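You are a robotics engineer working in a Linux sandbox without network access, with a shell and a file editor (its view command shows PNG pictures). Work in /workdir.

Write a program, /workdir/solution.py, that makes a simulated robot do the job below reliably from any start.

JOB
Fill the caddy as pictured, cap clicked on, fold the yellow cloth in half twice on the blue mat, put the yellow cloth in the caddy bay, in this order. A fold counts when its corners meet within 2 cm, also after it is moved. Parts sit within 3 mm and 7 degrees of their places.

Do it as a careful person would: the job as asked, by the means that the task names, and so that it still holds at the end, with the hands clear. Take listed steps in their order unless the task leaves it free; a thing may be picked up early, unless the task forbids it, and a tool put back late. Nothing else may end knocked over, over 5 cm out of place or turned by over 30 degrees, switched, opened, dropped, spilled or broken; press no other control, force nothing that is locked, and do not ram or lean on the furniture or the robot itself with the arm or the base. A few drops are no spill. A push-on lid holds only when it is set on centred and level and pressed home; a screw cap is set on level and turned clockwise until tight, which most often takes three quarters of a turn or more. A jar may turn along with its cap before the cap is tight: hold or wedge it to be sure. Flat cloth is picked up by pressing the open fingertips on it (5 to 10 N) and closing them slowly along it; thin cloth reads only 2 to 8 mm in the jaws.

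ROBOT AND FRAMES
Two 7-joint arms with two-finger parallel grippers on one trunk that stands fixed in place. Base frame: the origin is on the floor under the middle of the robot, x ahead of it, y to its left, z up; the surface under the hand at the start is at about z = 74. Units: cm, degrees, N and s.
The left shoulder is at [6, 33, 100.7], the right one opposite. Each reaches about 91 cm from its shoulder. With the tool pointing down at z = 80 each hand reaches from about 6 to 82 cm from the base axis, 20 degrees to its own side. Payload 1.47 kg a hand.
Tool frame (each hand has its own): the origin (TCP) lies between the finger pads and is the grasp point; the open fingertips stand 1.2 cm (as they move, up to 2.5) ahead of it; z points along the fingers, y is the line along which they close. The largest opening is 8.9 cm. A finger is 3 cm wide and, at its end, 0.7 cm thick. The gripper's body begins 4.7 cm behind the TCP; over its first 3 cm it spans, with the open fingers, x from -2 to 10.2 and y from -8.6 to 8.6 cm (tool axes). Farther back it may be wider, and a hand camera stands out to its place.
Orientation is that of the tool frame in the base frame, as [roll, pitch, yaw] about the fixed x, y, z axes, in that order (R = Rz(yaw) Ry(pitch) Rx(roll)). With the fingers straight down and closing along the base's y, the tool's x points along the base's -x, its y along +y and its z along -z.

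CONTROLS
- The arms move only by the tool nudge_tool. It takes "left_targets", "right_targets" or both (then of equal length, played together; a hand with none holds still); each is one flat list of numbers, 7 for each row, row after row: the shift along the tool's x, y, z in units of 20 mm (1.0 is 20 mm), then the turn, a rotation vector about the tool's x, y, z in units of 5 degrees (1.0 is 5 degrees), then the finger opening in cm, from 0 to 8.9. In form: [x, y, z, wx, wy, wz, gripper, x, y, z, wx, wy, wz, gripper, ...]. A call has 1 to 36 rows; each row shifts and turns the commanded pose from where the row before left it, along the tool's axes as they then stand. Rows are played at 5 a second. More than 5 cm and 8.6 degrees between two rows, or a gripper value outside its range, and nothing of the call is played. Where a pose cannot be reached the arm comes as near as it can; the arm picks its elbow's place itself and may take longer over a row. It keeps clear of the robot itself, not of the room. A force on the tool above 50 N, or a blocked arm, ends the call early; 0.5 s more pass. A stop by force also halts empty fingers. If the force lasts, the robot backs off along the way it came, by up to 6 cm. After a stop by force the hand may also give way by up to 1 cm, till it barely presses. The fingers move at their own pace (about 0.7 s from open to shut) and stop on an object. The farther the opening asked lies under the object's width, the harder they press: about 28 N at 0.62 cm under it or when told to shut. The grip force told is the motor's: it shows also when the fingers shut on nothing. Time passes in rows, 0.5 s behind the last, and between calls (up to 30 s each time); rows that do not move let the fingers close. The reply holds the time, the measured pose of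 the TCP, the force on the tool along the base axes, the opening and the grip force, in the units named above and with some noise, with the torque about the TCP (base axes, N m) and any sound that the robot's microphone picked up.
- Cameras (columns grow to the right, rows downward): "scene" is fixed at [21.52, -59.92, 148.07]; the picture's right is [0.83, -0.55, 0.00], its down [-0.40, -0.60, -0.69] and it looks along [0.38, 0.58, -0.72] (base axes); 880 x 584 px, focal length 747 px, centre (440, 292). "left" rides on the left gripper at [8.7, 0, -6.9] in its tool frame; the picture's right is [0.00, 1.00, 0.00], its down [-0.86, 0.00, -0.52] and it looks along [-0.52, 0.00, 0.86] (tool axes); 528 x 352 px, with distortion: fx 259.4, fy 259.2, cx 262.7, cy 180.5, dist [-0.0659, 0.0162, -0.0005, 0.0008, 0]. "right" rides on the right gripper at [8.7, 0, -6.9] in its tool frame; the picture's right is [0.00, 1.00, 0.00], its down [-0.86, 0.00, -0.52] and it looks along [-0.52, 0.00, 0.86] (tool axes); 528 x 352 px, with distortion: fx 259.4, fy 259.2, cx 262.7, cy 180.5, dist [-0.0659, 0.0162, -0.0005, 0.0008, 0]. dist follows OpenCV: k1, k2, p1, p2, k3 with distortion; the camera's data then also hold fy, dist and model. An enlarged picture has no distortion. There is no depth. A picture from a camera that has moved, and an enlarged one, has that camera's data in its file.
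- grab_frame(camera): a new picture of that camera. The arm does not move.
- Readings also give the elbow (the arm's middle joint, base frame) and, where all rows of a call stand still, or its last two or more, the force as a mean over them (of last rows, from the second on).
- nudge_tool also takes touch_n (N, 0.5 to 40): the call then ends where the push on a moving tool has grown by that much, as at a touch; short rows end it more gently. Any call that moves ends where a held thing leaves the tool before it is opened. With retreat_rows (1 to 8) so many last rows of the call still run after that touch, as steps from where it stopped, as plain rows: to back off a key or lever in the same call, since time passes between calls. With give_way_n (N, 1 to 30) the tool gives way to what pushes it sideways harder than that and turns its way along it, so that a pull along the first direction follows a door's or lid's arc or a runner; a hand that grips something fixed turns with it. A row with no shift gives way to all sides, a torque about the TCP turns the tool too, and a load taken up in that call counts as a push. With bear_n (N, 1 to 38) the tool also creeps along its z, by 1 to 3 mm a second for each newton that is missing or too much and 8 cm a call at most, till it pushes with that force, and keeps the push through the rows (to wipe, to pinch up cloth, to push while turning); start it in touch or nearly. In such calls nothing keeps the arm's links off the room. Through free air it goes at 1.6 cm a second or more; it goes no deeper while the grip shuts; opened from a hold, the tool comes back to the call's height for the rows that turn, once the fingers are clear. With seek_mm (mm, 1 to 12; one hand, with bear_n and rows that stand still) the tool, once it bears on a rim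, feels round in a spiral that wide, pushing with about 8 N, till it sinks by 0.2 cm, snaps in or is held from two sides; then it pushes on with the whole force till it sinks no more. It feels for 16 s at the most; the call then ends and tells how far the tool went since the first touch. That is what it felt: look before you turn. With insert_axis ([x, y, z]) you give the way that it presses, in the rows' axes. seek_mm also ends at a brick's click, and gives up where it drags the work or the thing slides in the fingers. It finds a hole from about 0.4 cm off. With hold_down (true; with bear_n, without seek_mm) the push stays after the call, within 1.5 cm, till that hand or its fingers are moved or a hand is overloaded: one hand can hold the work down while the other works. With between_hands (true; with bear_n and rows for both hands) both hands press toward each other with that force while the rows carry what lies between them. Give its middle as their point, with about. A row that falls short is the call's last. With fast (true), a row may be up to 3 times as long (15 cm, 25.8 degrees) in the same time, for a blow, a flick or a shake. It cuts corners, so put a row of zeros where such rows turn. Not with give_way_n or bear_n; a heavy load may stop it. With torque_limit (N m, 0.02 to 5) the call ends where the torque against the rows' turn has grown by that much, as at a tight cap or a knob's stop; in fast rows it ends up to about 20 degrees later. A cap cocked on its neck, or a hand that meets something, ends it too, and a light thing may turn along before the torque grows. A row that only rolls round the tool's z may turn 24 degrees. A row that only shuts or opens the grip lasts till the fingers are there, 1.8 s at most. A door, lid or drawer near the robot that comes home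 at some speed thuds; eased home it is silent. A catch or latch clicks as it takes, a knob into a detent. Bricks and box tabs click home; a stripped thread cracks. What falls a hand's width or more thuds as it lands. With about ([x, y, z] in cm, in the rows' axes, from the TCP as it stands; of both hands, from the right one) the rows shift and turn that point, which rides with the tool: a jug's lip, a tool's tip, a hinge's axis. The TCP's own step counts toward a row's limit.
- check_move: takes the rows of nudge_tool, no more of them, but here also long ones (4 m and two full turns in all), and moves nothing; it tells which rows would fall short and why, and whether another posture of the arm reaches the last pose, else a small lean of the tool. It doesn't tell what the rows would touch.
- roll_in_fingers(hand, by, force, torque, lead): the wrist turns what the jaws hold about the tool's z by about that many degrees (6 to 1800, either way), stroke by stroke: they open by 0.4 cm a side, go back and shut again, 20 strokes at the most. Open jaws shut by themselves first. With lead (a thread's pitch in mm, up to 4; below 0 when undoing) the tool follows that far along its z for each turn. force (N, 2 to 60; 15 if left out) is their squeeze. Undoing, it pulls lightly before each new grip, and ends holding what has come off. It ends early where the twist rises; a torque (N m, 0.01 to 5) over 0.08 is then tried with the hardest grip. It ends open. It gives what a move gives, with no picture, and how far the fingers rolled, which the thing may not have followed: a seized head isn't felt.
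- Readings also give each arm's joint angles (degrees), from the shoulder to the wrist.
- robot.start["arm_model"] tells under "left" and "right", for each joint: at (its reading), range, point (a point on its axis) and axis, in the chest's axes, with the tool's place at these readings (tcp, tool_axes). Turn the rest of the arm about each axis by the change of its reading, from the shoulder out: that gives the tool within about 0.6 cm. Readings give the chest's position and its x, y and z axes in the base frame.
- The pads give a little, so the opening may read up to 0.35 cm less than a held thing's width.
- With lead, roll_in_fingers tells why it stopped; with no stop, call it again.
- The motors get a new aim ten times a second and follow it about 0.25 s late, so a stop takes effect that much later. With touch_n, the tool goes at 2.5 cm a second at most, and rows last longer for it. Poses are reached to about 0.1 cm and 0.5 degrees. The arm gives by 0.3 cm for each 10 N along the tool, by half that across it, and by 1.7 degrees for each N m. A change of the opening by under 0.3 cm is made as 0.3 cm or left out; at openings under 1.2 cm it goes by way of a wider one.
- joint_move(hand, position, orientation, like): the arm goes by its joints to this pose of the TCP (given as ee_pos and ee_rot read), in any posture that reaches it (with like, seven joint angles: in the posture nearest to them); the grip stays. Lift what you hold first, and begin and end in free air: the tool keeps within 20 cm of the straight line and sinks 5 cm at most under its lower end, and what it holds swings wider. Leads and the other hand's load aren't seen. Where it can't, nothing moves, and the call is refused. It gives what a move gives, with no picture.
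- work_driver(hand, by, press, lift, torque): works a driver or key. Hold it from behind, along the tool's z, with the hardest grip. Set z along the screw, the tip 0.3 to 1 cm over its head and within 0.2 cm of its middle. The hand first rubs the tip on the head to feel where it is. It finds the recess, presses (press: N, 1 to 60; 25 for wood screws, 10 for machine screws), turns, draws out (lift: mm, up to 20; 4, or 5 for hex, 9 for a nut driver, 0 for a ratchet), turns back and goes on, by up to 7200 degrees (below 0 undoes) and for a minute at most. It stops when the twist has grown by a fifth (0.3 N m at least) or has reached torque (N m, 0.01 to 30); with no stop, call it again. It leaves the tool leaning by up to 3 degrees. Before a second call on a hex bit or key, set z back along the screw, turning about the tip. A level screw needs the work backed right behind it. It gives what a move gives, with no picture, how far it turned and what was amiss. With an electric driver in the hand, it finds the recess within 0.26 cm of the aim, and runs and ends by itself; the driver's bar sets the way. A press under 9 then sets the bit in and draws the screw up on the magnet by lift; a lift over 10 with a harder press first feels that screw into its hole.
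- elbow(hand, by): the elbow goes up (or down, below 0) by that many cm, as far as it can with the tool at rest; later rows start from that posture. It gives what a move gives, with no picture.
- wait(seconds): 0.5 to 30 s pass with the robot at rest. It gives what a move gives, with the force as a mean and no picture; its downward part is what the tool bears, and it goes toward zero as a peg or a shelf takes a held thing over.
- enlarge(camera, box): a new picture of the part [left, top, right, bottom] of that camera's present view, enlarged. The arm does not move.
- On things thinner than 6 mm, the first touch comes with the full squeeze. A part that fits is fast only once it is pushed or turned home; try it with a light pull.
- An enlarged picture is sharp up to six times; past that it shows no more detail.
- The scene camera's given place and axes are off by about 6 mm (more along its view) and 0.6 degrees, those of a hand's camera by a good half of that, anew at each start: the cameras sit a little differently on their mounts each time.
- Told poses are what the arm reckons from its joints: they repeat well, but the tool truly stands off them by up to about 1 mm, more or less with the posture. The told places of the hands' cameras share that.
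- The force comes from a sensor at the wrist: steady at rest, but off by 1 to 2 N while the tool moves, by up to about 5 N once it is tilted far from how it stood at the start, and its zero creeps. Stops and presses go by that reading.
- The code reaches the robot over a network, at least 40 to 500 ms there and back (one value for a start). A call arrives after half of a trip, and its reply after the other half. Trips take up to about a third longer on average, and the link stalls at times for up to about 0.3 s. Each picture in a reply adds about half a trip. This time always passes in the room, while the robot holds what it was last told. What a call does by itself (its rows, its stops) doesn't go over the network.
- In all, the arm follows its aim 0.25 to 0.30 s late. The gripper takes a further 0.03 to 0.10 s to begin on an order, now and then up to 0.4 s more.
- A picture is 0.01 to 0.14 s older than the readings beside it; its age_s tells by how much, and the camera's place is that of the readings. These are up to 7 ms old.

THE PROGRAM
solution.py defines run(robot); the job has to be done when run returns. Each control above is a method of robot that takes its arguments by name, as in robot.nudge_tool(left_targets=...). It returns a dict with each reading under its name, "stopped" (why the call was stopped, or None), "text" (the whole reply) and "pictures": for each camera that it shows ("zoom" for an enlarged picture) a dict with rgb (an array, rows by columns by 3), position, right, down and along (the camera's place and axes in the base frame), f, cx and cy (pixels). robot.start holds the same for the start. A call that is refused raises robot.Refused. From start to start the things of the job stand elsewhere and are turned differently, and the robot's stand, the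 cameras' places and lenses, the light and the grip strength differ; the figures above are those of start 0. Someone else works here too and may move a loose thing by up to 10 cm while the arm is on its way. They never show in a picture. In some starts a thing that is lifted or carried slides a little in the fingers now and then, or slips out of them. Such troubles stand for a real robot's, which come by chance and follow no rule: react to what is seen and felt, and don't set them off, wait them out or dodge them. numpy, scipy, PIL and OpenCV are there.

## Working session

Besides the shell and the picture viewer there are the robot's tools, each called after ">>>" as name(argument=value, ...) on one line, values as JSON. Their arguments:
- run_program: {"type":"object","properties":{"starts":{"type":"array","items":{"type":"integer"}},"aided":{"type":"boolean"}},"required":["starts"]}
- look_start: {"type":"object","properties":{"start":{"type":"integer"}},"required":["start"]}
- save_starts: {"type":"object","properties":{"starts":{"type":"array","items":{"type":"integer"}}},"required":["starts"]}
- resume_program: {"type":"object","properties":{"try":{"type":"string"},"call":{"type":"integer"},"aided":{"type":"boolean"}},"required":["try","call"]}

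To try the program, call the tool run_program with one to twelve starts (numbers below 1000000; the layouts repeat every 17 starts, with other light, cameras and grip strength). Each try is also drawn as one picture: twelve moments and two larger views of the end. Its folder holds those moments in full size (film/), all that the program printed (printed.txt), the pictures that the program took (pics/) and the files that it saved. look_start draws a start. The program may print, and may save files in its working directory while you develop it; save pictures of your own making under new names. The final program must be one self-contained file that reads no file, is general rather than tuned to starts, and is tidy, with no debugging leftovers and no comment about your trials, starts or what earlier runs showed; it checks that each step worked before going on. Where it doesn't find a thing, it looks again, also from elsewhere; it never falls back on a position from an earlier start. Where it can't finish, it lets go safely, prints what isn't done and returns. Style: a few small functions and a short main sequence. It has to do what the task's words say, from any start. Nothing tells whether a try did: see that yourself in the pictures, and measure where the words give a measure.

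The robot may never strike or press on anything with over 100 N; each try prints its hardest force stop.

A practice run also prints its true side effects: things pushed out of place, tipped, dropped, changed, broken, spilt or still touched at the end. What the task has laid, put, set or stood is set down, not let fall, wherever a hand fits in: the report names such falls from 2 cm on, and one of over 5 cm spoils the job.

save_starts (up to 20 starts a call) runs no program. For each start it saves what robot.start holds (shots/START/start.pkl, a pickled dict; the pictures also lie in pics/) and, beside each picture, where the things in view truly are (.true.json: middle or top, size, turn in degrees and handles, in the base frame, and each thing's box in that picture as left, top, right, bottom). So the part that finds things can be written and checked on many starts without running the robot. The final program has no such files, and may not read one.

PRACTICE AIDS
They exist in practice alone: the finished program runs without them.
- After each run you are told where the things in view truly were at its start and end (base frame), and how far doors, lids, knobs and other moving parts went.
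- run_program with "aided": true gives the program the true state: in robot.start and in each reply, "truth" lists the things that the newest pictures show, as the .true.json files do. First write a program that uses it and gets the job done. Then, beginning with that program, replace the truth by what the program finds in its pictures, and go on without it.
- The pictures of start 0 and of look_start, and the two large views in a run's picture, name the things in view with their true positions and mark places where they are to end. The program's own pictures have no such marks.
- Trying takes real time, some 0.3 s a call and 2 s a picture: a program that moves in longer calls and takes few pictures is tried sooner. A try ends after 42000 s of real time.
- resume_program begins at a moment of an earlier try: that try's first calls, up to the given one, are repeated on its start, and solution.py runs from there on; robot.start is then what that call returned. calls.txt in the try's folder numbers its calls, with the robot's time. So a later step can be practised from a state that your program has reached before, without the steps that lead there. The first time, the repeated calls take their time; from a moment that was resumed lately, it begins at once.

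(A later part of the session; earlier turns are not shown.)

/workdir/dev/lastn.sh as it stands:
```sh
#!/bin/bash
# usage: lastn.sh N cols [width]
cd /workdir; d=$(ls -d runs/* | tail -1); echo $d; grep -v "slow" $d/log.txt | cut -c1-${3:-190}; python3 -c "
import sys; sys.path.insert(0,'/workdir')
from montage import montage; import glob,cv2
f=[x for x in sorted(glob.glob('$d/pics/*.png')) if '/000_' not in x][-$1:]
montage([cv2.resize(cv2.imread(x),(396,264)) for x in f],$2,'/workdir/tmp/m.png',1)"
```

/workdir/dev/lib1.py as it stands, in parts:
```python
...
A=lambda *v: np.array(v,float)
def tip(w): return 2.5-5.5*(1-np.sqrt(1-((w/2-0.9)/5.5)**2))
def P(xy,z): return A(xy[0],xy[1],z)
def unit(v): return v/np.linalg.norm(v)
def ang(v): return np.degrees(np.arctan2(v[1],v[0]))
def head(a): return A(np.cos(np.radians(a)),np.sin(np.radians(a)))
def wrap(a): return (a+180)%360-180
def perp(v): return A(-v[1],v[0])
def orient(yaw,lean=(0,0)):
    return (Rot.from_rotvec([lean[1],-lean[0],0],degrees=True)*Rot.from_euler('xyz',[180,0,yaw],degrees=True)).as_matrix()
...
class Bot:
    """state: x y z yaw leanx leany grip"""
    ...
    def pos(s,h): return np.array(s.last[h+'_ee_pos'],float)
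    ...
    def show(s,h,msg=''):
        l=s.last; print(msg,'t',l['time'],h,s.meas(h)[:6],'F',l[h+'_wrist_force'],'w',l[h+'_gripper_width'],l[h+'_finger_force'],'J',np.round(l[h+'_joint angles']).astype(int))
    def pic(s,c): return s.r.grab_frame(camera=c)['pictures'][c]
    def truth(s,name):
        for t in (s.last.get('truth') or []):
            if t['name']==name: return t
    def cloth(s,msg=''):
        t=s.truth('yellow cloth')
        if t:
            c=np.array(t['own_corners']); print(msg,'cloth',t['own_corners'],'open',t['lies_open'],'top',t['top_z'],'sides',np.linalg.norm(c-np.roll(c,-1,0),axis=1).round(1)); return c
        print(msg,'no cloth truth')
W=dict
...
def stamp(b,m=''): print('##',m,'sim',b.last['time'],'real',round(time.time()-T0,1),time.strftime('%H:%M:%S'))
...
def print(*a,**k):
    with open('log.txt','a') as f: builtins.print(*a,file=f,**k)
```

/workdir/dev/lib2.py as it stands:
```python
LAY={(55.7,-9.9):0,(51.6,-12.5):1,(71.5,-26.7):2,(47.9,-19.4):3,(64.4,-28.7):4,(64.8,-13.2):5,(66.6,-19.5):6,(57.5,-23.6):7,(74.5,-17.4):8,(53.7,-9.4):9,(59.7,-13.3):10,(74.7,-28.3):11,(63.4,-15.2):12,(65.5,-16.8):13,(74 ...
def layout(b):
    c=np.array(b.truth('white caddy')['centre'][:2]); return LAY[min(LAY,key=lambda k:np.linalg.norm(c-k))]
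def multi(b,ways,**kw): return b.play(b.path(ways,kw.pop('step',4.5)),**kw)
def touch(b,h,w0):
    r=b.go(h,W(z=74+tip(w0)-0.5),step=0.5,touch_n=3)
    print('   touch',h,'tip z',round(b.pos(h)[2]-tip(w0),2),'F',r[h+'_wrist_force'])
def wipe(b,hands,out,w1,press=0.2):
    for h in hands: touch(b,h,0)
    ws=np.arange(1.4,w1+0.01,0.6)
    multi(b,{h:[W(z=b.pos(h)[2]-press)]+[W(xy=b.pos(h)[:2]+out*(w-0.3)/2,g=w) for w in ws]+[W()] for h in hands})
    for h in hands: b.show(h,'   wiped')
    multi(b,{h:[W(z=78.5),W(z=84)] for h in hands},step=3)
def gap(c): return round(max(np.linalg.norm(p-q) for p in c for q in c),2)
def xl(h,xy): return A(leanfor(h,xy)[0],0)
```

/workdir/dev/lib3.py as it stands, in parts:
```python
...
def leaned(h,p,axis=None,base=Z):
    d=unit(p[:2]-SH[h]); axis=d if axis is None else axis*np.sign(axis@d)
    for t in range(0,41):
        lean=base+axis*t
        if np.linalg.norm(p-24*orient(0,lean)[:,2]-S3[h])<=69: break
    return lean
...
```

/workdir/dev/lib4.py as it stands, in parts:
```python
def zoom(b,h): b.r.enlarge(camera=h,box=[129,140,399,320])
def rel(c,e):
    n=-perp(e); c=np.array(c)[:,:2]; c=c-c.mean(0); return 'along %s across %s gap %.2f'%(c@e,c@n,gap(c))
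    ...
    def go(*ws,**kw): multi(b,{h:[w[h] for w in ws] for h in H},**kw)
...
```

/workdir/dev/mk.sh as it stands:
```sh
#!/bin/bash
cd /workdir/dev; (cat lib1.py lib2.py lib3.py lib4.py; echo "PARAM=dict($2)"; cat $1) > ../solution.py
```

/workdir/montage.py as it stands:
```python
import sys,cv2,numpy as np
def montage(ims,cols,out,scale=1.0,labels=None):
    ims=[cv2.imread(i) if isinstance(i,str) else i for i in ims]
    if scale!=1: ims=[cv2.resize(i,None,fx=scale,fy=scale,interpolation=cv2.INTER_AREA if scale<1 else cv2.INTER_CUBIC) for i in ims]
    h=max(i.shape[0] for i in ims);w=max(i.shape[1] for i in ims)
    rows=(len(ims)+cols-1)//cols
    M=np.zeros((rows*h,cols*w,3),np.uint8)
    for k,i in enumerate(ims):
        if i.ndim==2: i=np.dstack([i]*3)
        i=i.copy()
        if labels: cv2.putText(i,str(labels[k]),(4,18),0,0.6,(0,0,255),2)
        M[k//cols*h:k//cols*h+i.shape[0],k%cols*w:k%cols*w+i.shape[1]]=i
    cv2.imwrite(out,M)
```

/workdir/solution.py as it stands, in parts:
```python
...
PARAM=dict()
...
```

View /workdir/tmp/m.png

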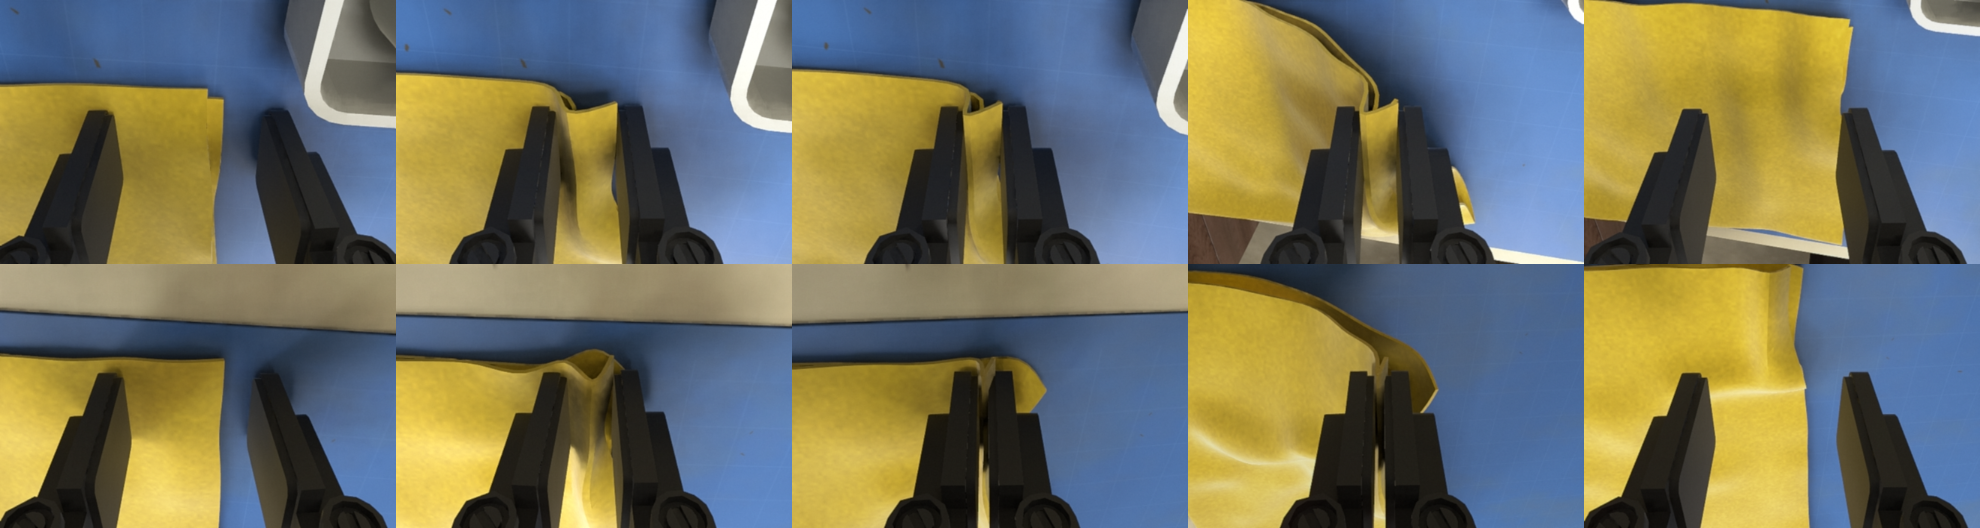

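```bash
cd /workdir; cat dev/vis.py; cat > dev/tab.py <<'EOF'
import json,glob,numpy as np,cv2
def T(k):
    d={}
    for f in glob.glob(f'/workdir/shots/{k}/pics/*.true.json'):
        for t in json.load(open(f))['things']: d[t['name']]=t
    return d
ims=[]
for k in range(17):
    t=T(k); im=np.full((300,420,3),235,np.uint8)
    px=lambda p:(int((70-p[1])*3.3),int((105-p[0])*3.6))
    def rect(c,s,yaw,col,th=-1):
        a=np.radians(yaw);u=np.array([np.cos(a),np.sin(a)]);v=np.array([-u[1],u[0]]);c=np.array(c[:2])
        p=np.array([px(c+u*s[0]/2*i+v*s[1]/2*j) for i,j in((1,1),(1,-1),(-1,-1),(-1,1))])
        cv2.fillPoly(im,[p],col) if th<0 else cv2.polylines(im,[p],True,col,1)
    m=t['blue mat'];c=t['white caddy'];b=t['caddy bay']
    rect(m['top'],m['size'],m['yaw'],(200,130,60));rect(c['centre'],c['size'],c['yaw'],(150,150,150));rect(b['top'],b['size'],b['yaw'],(255,255,255))
    if 'caddy leaflet' in t: l=t['caddy leaflet'];rect(l['centre'],l['size'],l['yaw'],(0,0,0),1)
    for n,col in(('screen spray',(230,200,0)),('dust brush',(0,0,200)),('swab tube',(0,140,255)),('cleaning putty pot',(0,150,0)),('spray cap',(200,0,0))):
        if n in t: cv2.circle(im,px(t[n]['centre']),int(t[n]['size'][0]*1.8),col,-1)
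        else: print(k,'no',n)
    if 'yellow cloth' in t:
        y=t['yellow cloth'];cv2.fillPoly(im,[np.array([px(p) for p in y['corners']])],(0,210,240))
        for i,p in enumerate(y['own_corners']): cv2.putText(im,str(i),px(p),0,0.35,(0,0,0))
    for s in(33,-33): cv2.ellipse(im,px((6,s)),(int(69*3.3),int(69*3.6)),0,0,360,(120,120,120),1)
    cv2.putText(im,str(k),(5,20),0,0.7,(0,0,0),2); ims.append(im)
    print(k,'mat',m['top'][:2],m['yaw'],'cad',c['centre'][:2],c['yaw'],'bay',b['top'][:2],'L',round(np.hypot(b['top'][0]-6,b['top'][1]-33)),'R',round(np.hypot(b['top'][0]-6,b['top'][1]+33)))
ims+=[ims[0]*0]*3
cv2.imwrite('/workdir/tmp/lay.png',np.vstack([np.hstack(ims[i*5:i*5+5]) for i in range(4)]))
EOF
python3 dev/tab.py
```

```text
import cv2, numpy as np, pickle, json
def loadpic(path):
    p=json.load(open(path+'.json')); p={k:(np.array(v) if isinstance(v,list) else v) for k,v in p.items()}
    p['rgb']=cv2.imread(path+'.png')[...,::-1].copy(); return p
def project(pic,P):
    P=np.asarray(P,float); d=P-pic['position']
    z=d@pic['along']; x=d@pic['right']/z; y=d@pic['down']/z
    if 'dist' in pic:
        k1,k2,p1,p2,k3=pic['dist']; r2=x*x+y*y; g=1+k1*r2+k2*r2*r2+k3*r2**3
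        x,y=x*g+2*p1*x*y+p2*(r2+2*x*x), y*g+p1*(r2+2*y*y)+2*p2*x*y
    return np.stack([pic['cx']+pic['f']*x,pic['cy']+pic.get('fy',pic['f'])*y],-1)
def topview(pic,c,half,z,res):
    "far (+x) is up, +y is left"
    n=int(2*half*res); a=half-(np.arange(n)+0.5)/res
    X,Y=np.meshgrid(c[0]+a,c[1]+a,indexing='ij')
    uv=project(pic,np.stack([X,Y,np.full_like(X,z)],-1)).astype(np.float32)
    return cv2.remap(pic['rgb'],uv[...,0],uv[...,1],cv2.INTER_LINEAR)
def truth(i):
    T={}
    for c in ['scene','left','right']:
        for t in json.load(open(f'/workdir/shots/{i}/pics/000_{c}.true.json'))['things']: T[t['name']]=t
    return T
0 mat [55.2, 13.5] -90.0 cad [55.7, -9.9] 7.0 bay [56.1, -13.3] L 68 R 54
1 mat [50.2, 8.5] -90.0 cad [51.6, -12.5] 175.0 bay [51.8, -9.0] L 62 R 52
2 mat [60.2, 8.5] -90.0 cad [71.5, -26.7] 90.0 bay [75.0, -26.7] L 91 R 69
3 mat [45.2, 13.5] -90.0 cad [47.9, -19.4] -88.0 bay [44.4, -19.5] L 65 R 41
4 mat [60.2, 8.5] -90.0 cad [64.4, -28.7] 97.0 bay [67.9, -28.3] L 87 R 62
5 mat [60.2, 18.5] -90.0 cad [64.8, -13.2] -93.0 bay [61.3, -13.0] L 72 R 59
6 mat [60.2, 8.5] -90.0 cad [66.6, -19.5] -169.0 bay [65.9, -16.1] L 77 R 62
7 mat [55.2, 13.5] -90.0 cad [57.5, -23.6] 90.0 bay [61.0, -23.6] L 79 R 56
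8 mat [70.2, 3.5] -90.0 cad [74.5, -17.4] -172.0 bay [74.0, -13.9] L 83 R 71
9 mat [50.2, 13.5] -90.0 cad [53.7, -9.4] 176.0 bay [53.9, -5.9] L 62 R 55
10 mat [55.2, 18.5] -90.0 cad [59.7, -13.3] -90.0 bay [56.2, -13.3] L 68 R 54
11 mat [70.2, 3.5] -90.0 cad [74.7, -28.3] -90.0 bay [71.2, -28.3] L 89 R 65
12 mat [60.2, 8.5] -90.0 cad [63.4, -15.2] -14.0 bay [62.5, -18.6] L 77 R 58
13 mat [60.2, 8.5] -90.0 cad [65.5, -16.8] -175.0 bay [65.2, -13.3] L 75 R 62
14 mat [70.2, 13.5] -90.0 cad [74.7, -18.3] -90.0 bay [71.2, -18.3] L 83 R 67
15 mat [60.2, 13.5] -90.0 cad [65.8, -14.7] 13.0 bay [66.6, -18.1] L 79 R 62
16 mat [60.2, 18.5] -90.0 cad [67.2, -6.1] -1.0 bay [67.1, -9.6] L 74 R 65
```

View /workdir/tmp/lay.png

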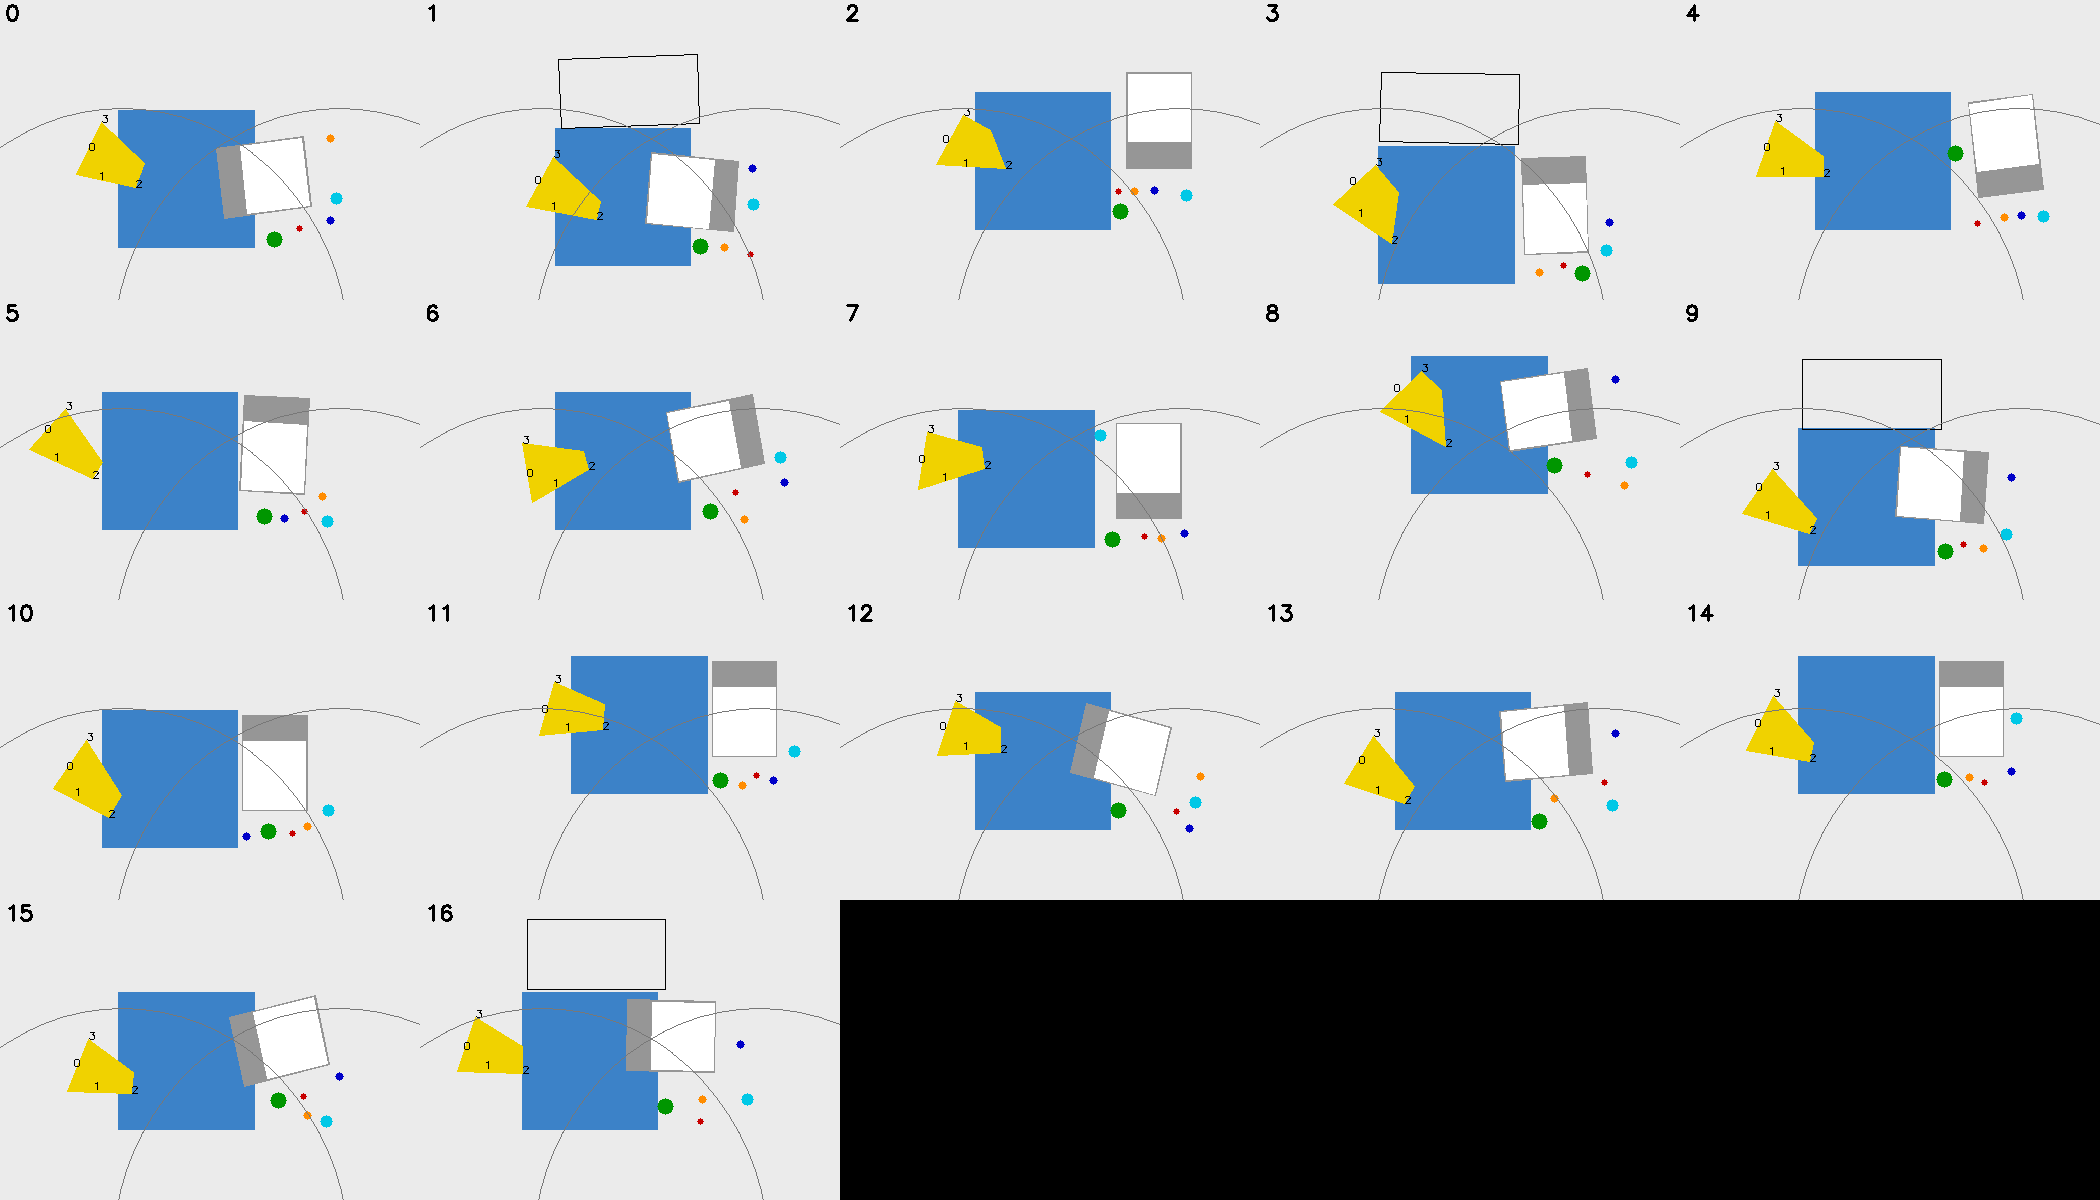

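```bash
cd /workdir; cat > dev/lib5.py <<'EOF'
def tips(q,u,w,th,z):
    "TCP and lean for the inner pad edge at q (height z); u points from the edge into the cloth"
    lean=u*th; zt=orient(0,lean)[:,2]; yt=A(*(u*np.cos(np.radians(th))),np.sin(np.radians(th)))
    return P(q,z)-yt*w/2-zt*tip(w),lean
def doze(b,h,q,u,yaw,thick,out=1.2,force=10,extra=1.0,d=3.0,pics=1):
    q=q+u*d; w0=d+out
    th=lambda w: np.degrees(np.arctan(thick/(w+0.7)))+extra
    p,l=tips(q,u,w0,th(w0),74.1+thick)
    b.go(h,W(p=p+A(0,0,10),lean=l,yaw=yaw,g=w0),W(p=p+A(0,0,1)),W(p=p+A(0,0,0.1)))
    b.go(h,*[W()]*4,bear_n=force); b.show(h,'   bear'); dz=b.pos(h)[2]-p[2]; print('dz',dz)
    if pics: zoom(b,h)
    ways=[]
    for w in np.r_[np.arange(w0-0.5,1.2,-0.5),0]:
        p,l=tips(q,u,max(w,1.1),th(max(w,2)),74.1+thick); ways.append(W(p=p+A(0,0,dz-0.03*force),lean=l,g=w))
    b.go(h,*ways,W(),W()); b.show(h,'   shut'); b.cloth()
    if pics: zoom(b,h)
def fold2c(b,c,side=7.4,back=2.6,high=7.5,**kw):
    l=(c[0]+c[3])/2; r=(c[1]+c[2])/2; e=unit(l-r); n=-perp(e); h='left'
    doze(b,h,l-n*side,-e,ang(n),0.3,**kw); p=b.pos(h); r=r-n*side; z=p[2]-0.2
    end=r+e*back; mid=(p[:2]+end)/2
    b.go(h,W(z=z+1),W(p=P(p[:2]-e*3,z+4.5),lean=Z),W(p=P(mid+e*2,z+high)),W(p=P(mid-e*2,z+high)),step=2); b.cloth('top'); zoom(b,h)
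    b.go(h,W(p=P(end+e*3,z+4)),W(p=P(end,z+1.0)),step=2); print('LAID2',rel(b.cloth('laid'),-e)); b.show(h); zoom(b,h)
    b.go(h,W(g=2),W(g=2.6),W(),W()); zoom(b,h)
    b.go(h,W(xy=end-e*1.5),W(xy=end-e*2.5,z=z+3),W(z=z+10),step=1.5)
    b.go(h,W(p=P(r+e*5+n*6,95),g=8.9)); b.pic(h); c=b.cloth('FOLD2'); print('GAPS2',rel(c,-e),b.truth('yellow cloth')['corners']); stamp(b,'fold2')
    return c[:,:2],e
def transfer2(b,cad,bay,c,e,side=7.4,**kw):
    b.go('left',W(p=A(40,40,100))); h='right'; n=-perp(e)
    q=c.mean(0)-n*side
    b.go(h,W(p=P(q,95),yaw=ang(n),lean=Z))
    doze(b,h,q,e,ang(n),0.52,**kw); p=b.pos(h)
    bc=np.array(bay['top'][:2]); d=unit(bc-np.array(cad['centre'][:2]))
    u=min([d,perp(d),-perp(d)],key=lambda v:v[1]+0.3*v[0]); yaw=wrap(ang(u)+90)
    def w(s,z): p=P(bc+u*s,z); return W(p=p,yaw=yaw,lean=leaned(h,p))
    b.go(h,W(z=p[2]+1),W(p=p+P(e*3,7),lean=Z),W(p=p+P(e*8,14)),W(z=103),step=2.5); b.cloth('hanging'); b.show(h,'   hang'); zoom(b,h)
    b.go(h,w(-6.5,103),w(-6.5,90),step=3); b.cloth('over'); zoom(b,h)
    b.go(h,w(-5,87),w(0,82.5),w(3.5,79.5),w(5.2,77.9),step=2); print('LAID3',rel(b.cloth('laid'),u))
    b.go(h,W(g=2),W(g=3.5),W(z=84),step=2.5)
    p=P(bc+head(yaw)*5,96); b.go(h,W(p=p,g=8.9,lean=leaned(h,p))); b.pic(h); c=b.cloth('BAY'); print('GAPS3',rel(c,u),b.truth('yellow cloth')['corners']); stamp(b,'bay')
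EOF
cat > dev/e19.py <<'EOF'
def run(robot):
    b=Bot(robot); stamp(b); b.go('left',W()); print('PARAM',PARAM); c=b.cloth()[:,:2]
    cad=b.truth('white caddy') or dict(centre=[74.5,-17.4],yaw=-172); bay=b.truth('caddy bay') or dict(top=[74.0,-13.9])
    c,e=fold2c(b,c,**PARAM)
    transfer2(b,cad,bay,c,e)
EOF
sed -i 's/lib4.py;/lib4.py lib5.py;/' dev/mk.sh; dev/mk.sh e19.py ""
```

```text
(no output)
```

>>> resume_program(try="014_start8", call=32, aided=true)

```text
start 8: the program ran to its end; ended at 137 s after 30 calls; force stops 0; side effects: none; picture: runs/027_start8/film.png
truly, at the start (base frame, cm): white caddy middle [74.5, -17.4, 75.4], turned -172.0 degrees; screen spray middle [60.0, -42.5, 79.3], turned 134.0 degrees; dust brush middle [56.6, -29.3, 78.4], turned -128.0 degrees; swab tube middle [53.4, -40.6, 78.0], turned -23.0 degrees; cleaning putty pot middle [58.9, -19.3, 76.1], turned -179.0 degrees; spray cap middle [83.0, -37.7, 75.4], turned 76.0 degrees; yellow cloth middle [74.4, 23.8, 75.7], its own corners [[79.6, 29.6, 74.7], [70.9, 26.5, 74.1], [64.3, 13.8, 74.2], [85.1, 21.1, 74.2]], 29% lying open; blue mat top [70.2, 3.5, 74.1], turned -90.0 degrees; caddy bay top [74.0, -13.9, 74.6], turned -172.0 degrees; white charging lead middle [62.6, -51.5, 74.2]; wide white plug middle [74.0, -48.8, 74.4], turned -90.0 degrees
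truly, at the end (base frame, cm): white caddy middle [74.5, -17.4, 75.4], turned -172.0 degrees; screen spray middle [60.0, -42.5, 79.3], turned 134.0 degrees; dust brush middle [56.6, -29.3, 78.4], turned -128.0 degrees; cleaning putty pot middle [58.9, -19.3, 76.1], turned -179.0 degrees; spray cap middle [83.0, -37.7, 75.4], turned 76.0 degrees; yellow cloth middle [77.5, -12.0, 76.8], its own corners [[78.3, -16.3, 75.2], [72.3, -2.9, 79.8], [76.1, -12.3, 74.7], [74.1, -15.9, 76.3]], 26% lying open; blue mat top [70.2, 3.5, 74.1], turned -90.0 degrees; caddy bay top [74.0, -13.9, 74.6], turned -172.0 degrees; caddy leaflet middle [99.9, 1.4, 87.3], turned -90.0 degrees; wide white plug middle [74.0, -48.8, 74.4], turned -90.0 degrees; blue cased phone middle [88.2, -50.1, 78.9], turned -90.0 degrees; white charging lead middle [62.6, -51.5, 74.2]; slim white plug middle [74.0, -54.2, 74.4], turned -90.0 degrees
```

```bash
cd /workdir; dev/lastn.sh 12 4
```

```text
runs/027_start8
##  sim 87.8 real 518.5 15:56:42
PARAM {}
 cloth [[66.0, 26.9, 74.2], [66.5, -2.1, 74.3], [66.1, -2.9, 74.2], [65.9, 26.5, 74.1]] open 0.52 top 75.2 sides [29.   0.9 29.4  0.4]
   bear t 92.5 left [58.62 25.95 76.54  0.8   0.16 -4.  ] F [-4.1, 2.2, 11.4] w 4.28 1.4 J [ 15  29  -9 115  14  37  -3]
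dz -0.05529196667302472
   shut t 95.7 left [58.93 24.64 76.71  1.07  0.64 -7.49] F [-0.4, 3.5, 11.9] w 0.33 27.6 J [ 13  29  -6 114  18  37  -6]
 cloth [[65.2, 27.7, 74.1], [66.3, -1.7, 74.3], [65.9, -2.6, 74.2], [64.9, 27.1, 74.1]] open 0.49 top 76.1 sides [29.4  1.  29.7  0.7]
top cloth [[65.0, 13.9, 81.3], [66.3, -1.8, 74.3], [65.9, -2.6, 74.2], [59.9, 15.0, 75.7]] open 0.33 top 83.9 sides [17.2  0.9 18.7  7.7]
laid cloth [[65.5, 2.8, 75.9], [66.3, -1.9, 74.3], [65.9, -2.6, 74.2], [60.2, 7.0, 74.8]] open 0.25 top 78.4 sides [ 5.   0.8 11.2  6.9]
LAID2 along [-1.46  3.25  3.94 -5.73] across [-1.04 -1.79 -1.38  4.21] gap 11.16
 t 101.2 left [58.91 -0.06 77.63  0.8   0.21 -0.4 ] F [0.3, -0.2, 2.1] w 0.33 27.9 J [36 43 -5 88  5 49 30]
FOLD2 cloth [[66.1, -3.6, 74.5], [66.3, -1.8, 74.3], [65.9, -2.6, 74.2], [60.0, 6.9, 74.7]] open 0.27 top 77.4 sides [ 1.8  0.9 11.2 12.1]
GAPS2 along [ 3.34  1.55  2.34 -7.23] across [-1.49 -1.71 -1.3   4.49] gap 12.14 [[51.3, 11.0, 75.5], [51.6, -2.3, 75.1], [66.1, -3.6, 74.5], [65.8, 12.4, 75.7]]
## fold2 sim 107.4 real 657.9 15:59:02
   bear t 118.9 right [57.45  0.24 76.96  0.82  0.31  6.6 ] F [0.3, -1.8, 6.3] w 4.28 1.1 J [25 40  8 96  1 41 29]
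dz 0.2484683075252434
   shut t 121.5 right [57.27  1.62 77.2   0.72  0.05 12.3 ] F [-0.2, -3.7, 11.0] w 0.4 6.8 J [22 39 12 98  5 37 25]
 cloth [[63.6, -3.9, 75.3], [64.7, -2.3, 74.4], [64.3, -2.8, 74.2], [60.8, 7.2, 74.8]] open 0.25 top 76.8 sides [ 2.1  0.7 10.6 11.5]
hanging cloth [[57.8, 6.2, 84.9], [61.1, 2.6, 74.7], [63.1, 3.1, 74.3], [59.0, 11.8, 96.2]] open 0.16 top 101.6 sides [11.3  2.1 23.9 12.7]
   hang t 125.2 right [ 56.98   9.58 102.67   0.7    0.1    0.2 ] F [-0.3, -0.8, 0.1] w 0.29 3.3 J [38 49  6 36 -4 96 40]
over cloth [[78.7, -16.6, 74.9], [72.0, -2.0, 78.9], [76.1, -12.3, 74.7], [83.1, -12.0, 84.5]] open 0.19 top 88.6 sides [16.6 11.9 12.  11.5]
laid cloth [[78.2, -16.4, 75.1], [72.3, -3.0, 79.8], [76.1, -12.3, 74.7], [73.1, -14.9, 76.1]] open 0.25 top 81.4 sides [15.4 11.3  4.2  5.4]
LAID3 along [-2.57  1.38 -1.07  2.27] across [-5.17  8.93 -0.81 -2.96] gap 14.64
BAY cloth [[78.3, -16.3, 75.2], [72.3, -2.9, 79.8], [76.1, -12.3, 74.7], [74.1, -15.9, 76.3]] open 0.26 top 81.3 sides [15.4 11.3  4.4  4.4]
GAPS3 along [-2.44  1.61 -0.83  1.66] across [-4.84  9.27 -0.57 -3.85] gap 14.68 [[69.2, -18.4, 74.7], [79.4, -20.7, 75.1], [81.9, -1.6, 78.0], [72.3, -2.9, 79.8]]
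## bay sim 136.2 real 848.3 16:02:12
```

View /workdir/tmp/m.png

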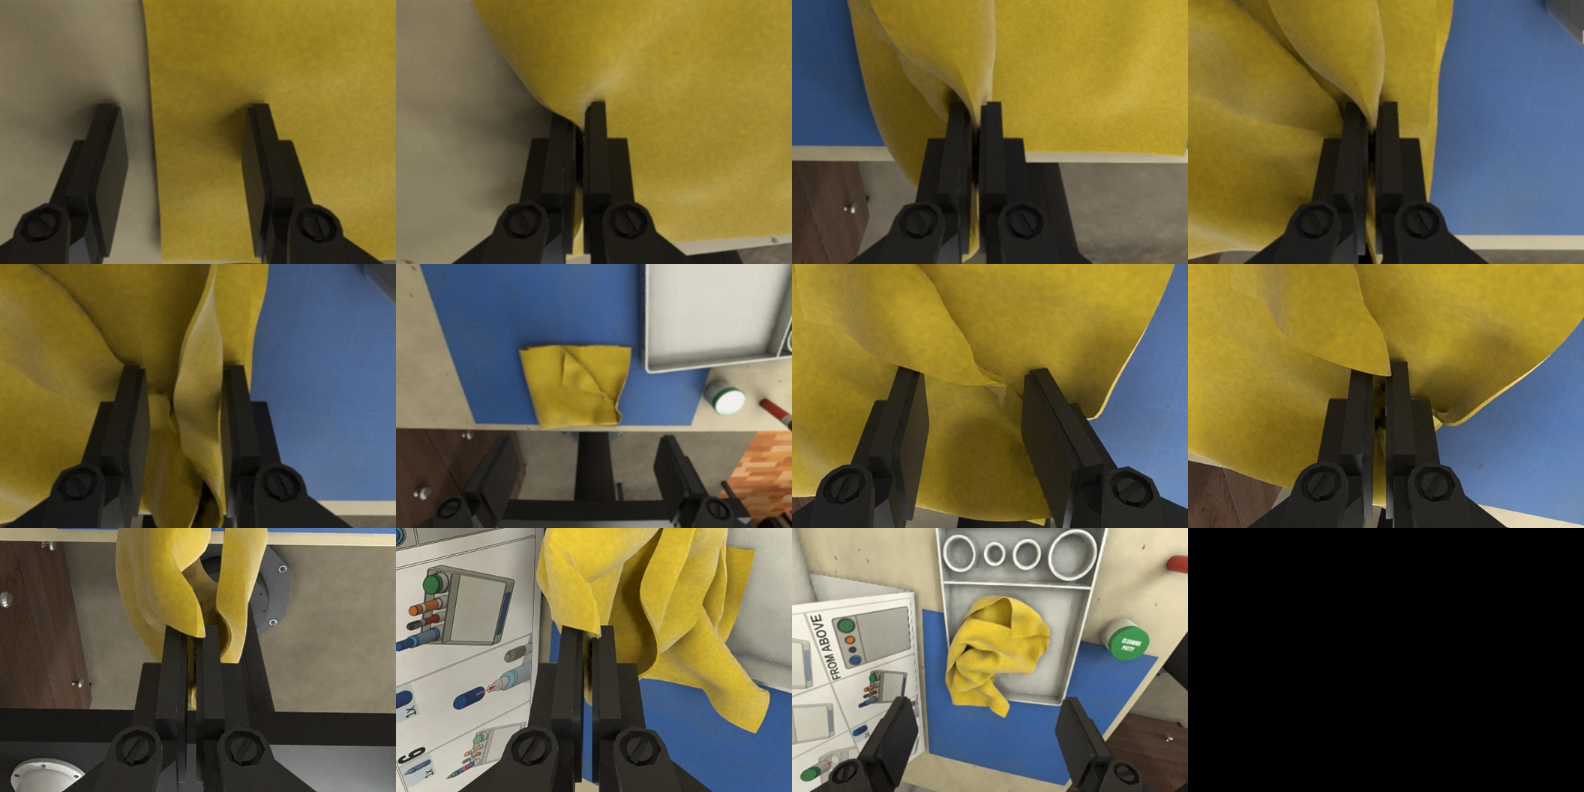

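```bash
cd /workdir; cat > dev/e19.py <<'EOF'
def run(robot):
    b=Bot(robot); stamp(b); b.go('left',W()); print('PARAM',PARAM); c=b.cloth()[:,:2]
    cad=b.truth('white caddy') or dict(centre=[74.5,-17.4],yaw=-172); bay=b.truth('caddy bay') or dict(top=[74.0,-13.9])
    c,e=fold2c(b,c,**PARAM)
    if gap(c)<3: transfer2(b,cad,bay,c,e,side=4.5)
EOF
dev/mk.sh e19.py "side=3.2,high=9,out=1.0"
```

```text
(no output)
```

>>> resume_program(try="014_start8", call=32, aided=true)

```text
start 8: the program ran to its end; ended at 108 s after 15 calls; force stops 0; side effects: none; picture: runs/028_start8/film.png
truly, at the start (base frame, cm): white caddy middle [74.5, -17.4, 75.4], turned -172.0 degrees; screen spray middle [60.0, -42.5, 79.3], turned 134.0 degrees; dust brush middle [56.6, -29.3, 78.4], turned -128.0 degrees; swab tube middle [53.4, -40.6, 78.0], turned -23.0 degrees; cleaning putty pot middle [58.9, -19.3, 76.1], turned -179.0 degrees; spray cap middle [83.0, -37.7, 75.4], turned 76.0 degrees; yellow cloth middle [74.4, 23.8, 75.7], its own corners [[79.6, 29.6, 74.7], [70.9, 26.5, 74.1], [64.3, 13.8, 74.2], [85.1, 21.1, 74.2]], 29% lying open; blue mat top [70.2, 3.5, 74.1], turned -90.0 degrees; caddy bay top [74.0, -13.9, 74.6], turned -172.0 degrees; white charging lead middle [62.6, -51.5, 74.2]; wide white plug middle [74.0, -48.8, 74.4], turned -90.0 degrees
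truly, at the end (base frame, cm): white caddy middle [74.5, -17.4, 75.4], turned -172.0 degrees; screen spray middle [60.0, -42.5, 79.3], turned 134.0 degrees; dust brush middle [56.6, -29.3, 78.4], turned -128.0 degrees; swab tube middle [53.4, -40.6, 78.0], turned -23.0 degrees; cleaning putty pot middle [58.9, -19.3, 76.1], turned -179.0 degrees; spray cap middle [83.0, -37.7, 75.4], turned 76.0 degrees; yellow cloth middle [60.2, 7.4, 74.7], its own corners [[64.8, -3.4, 75.5], [66.5, -2.0, 74.3], [66.0, -2.7, 74.2], [68.4, 20.9, 74.2]], 34% lying open; blue mat top [70.2, 3.5, 74.1], turned -90.0 degrees; caddy bay top [74.0, -13.9, 74.6], turned -172.0 degrees; caddy leaflet middle [99.9, 1.4, 87.3], turned -90.0 degrees
```

```bash
cd /workdir; dev/lastn.sh 12 4
```

```text
runs/028_start8
##  sim 87.8 real 6.2 16:04:01
PARAM {'side': 3.2, 'high': 9, 'out': 1.0}
 cloth [[66.0, 26.9, 74.2], [66.5, -2.1, 74.3], [66.1, -2.9, 74.2], [65.9, 26.5, 74.1]] open 0.52 top 75.2 sides [29.   0.9 29.4  0.4]
   bear t 92.5 left [62.85 25.89 76.58  0.6   0.14 -4.3 ] F [-4.3, 1.1, 10.5] w 4.04 0.9 J [ 13  35  -8 104  14  42  -3]
dz -0.038792129300645684
   shut t 95.1 left [63.12 24.68 76.73  0.86  0.71 -7.39] F [-0.4, 2.6, 11.9] w 0.23 28.3 J [ 12  35  -6 103  16  41  -5]
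 cloth [[66.4, 24.5, 74.4], [66.5, -1.9, 74.3], [66.0, -2.7, 74.2], [65.7, 25.0, 74.1]] open 0.48 top 76.0 sides [26.4  0.9 27.7  0.9]
top cloth [[66.3, 10.3, 82.6], [66.5, -1.9, 74.3], [66.0, -2.7, 74.2], [65.6, 26.7, 74.1]] open 0.42 top 84.1 sides [14.8  0.9 29.4 18.5]
laid cloth [[66.3, 0.0, 75.2], [66.5, -2.0, 74.3], [66.0, -2.8, 74.2], [68.0, 21.3, 74.2]] open 0.34 top 77.6 sides [ 2.2  0.9 24.2 21.4]
LAID2 along [  4.12   6.12   6.92 -17.16] across [ 0.45  0.27  0.78 -1.51] gap 24.18
 t 101.1 left [63.12  0.05 77.55  0.8   0.1  -0.3 ] F [0.0, 0.5, 0.2] w 0.23 27.9 J [34 50 -6 75  6 55 28]
FOLD2 cloth [[64.8, -3.4, 75.5], [66.5, -2.0, 74.3], [66.0, -2.7, 74.2], [68.4, 20.9, 74.2]] open 0.34 top 77.4 sides [ 2.5  0.9 23.7 24.6]
GAPS2 along [  6.58   5.2    5.89 -17.68] across [ 1.7  -0.01  0.5  -2.19] gap 24.57 [[51.8, -2.3, 75.3], [66.0, -2.7, 74.2], [68.4, 20.9, 74.2], [52.0, 12.3, 75.3]]
## fold2 sim 107.5 real 147.8 16:06:23
```

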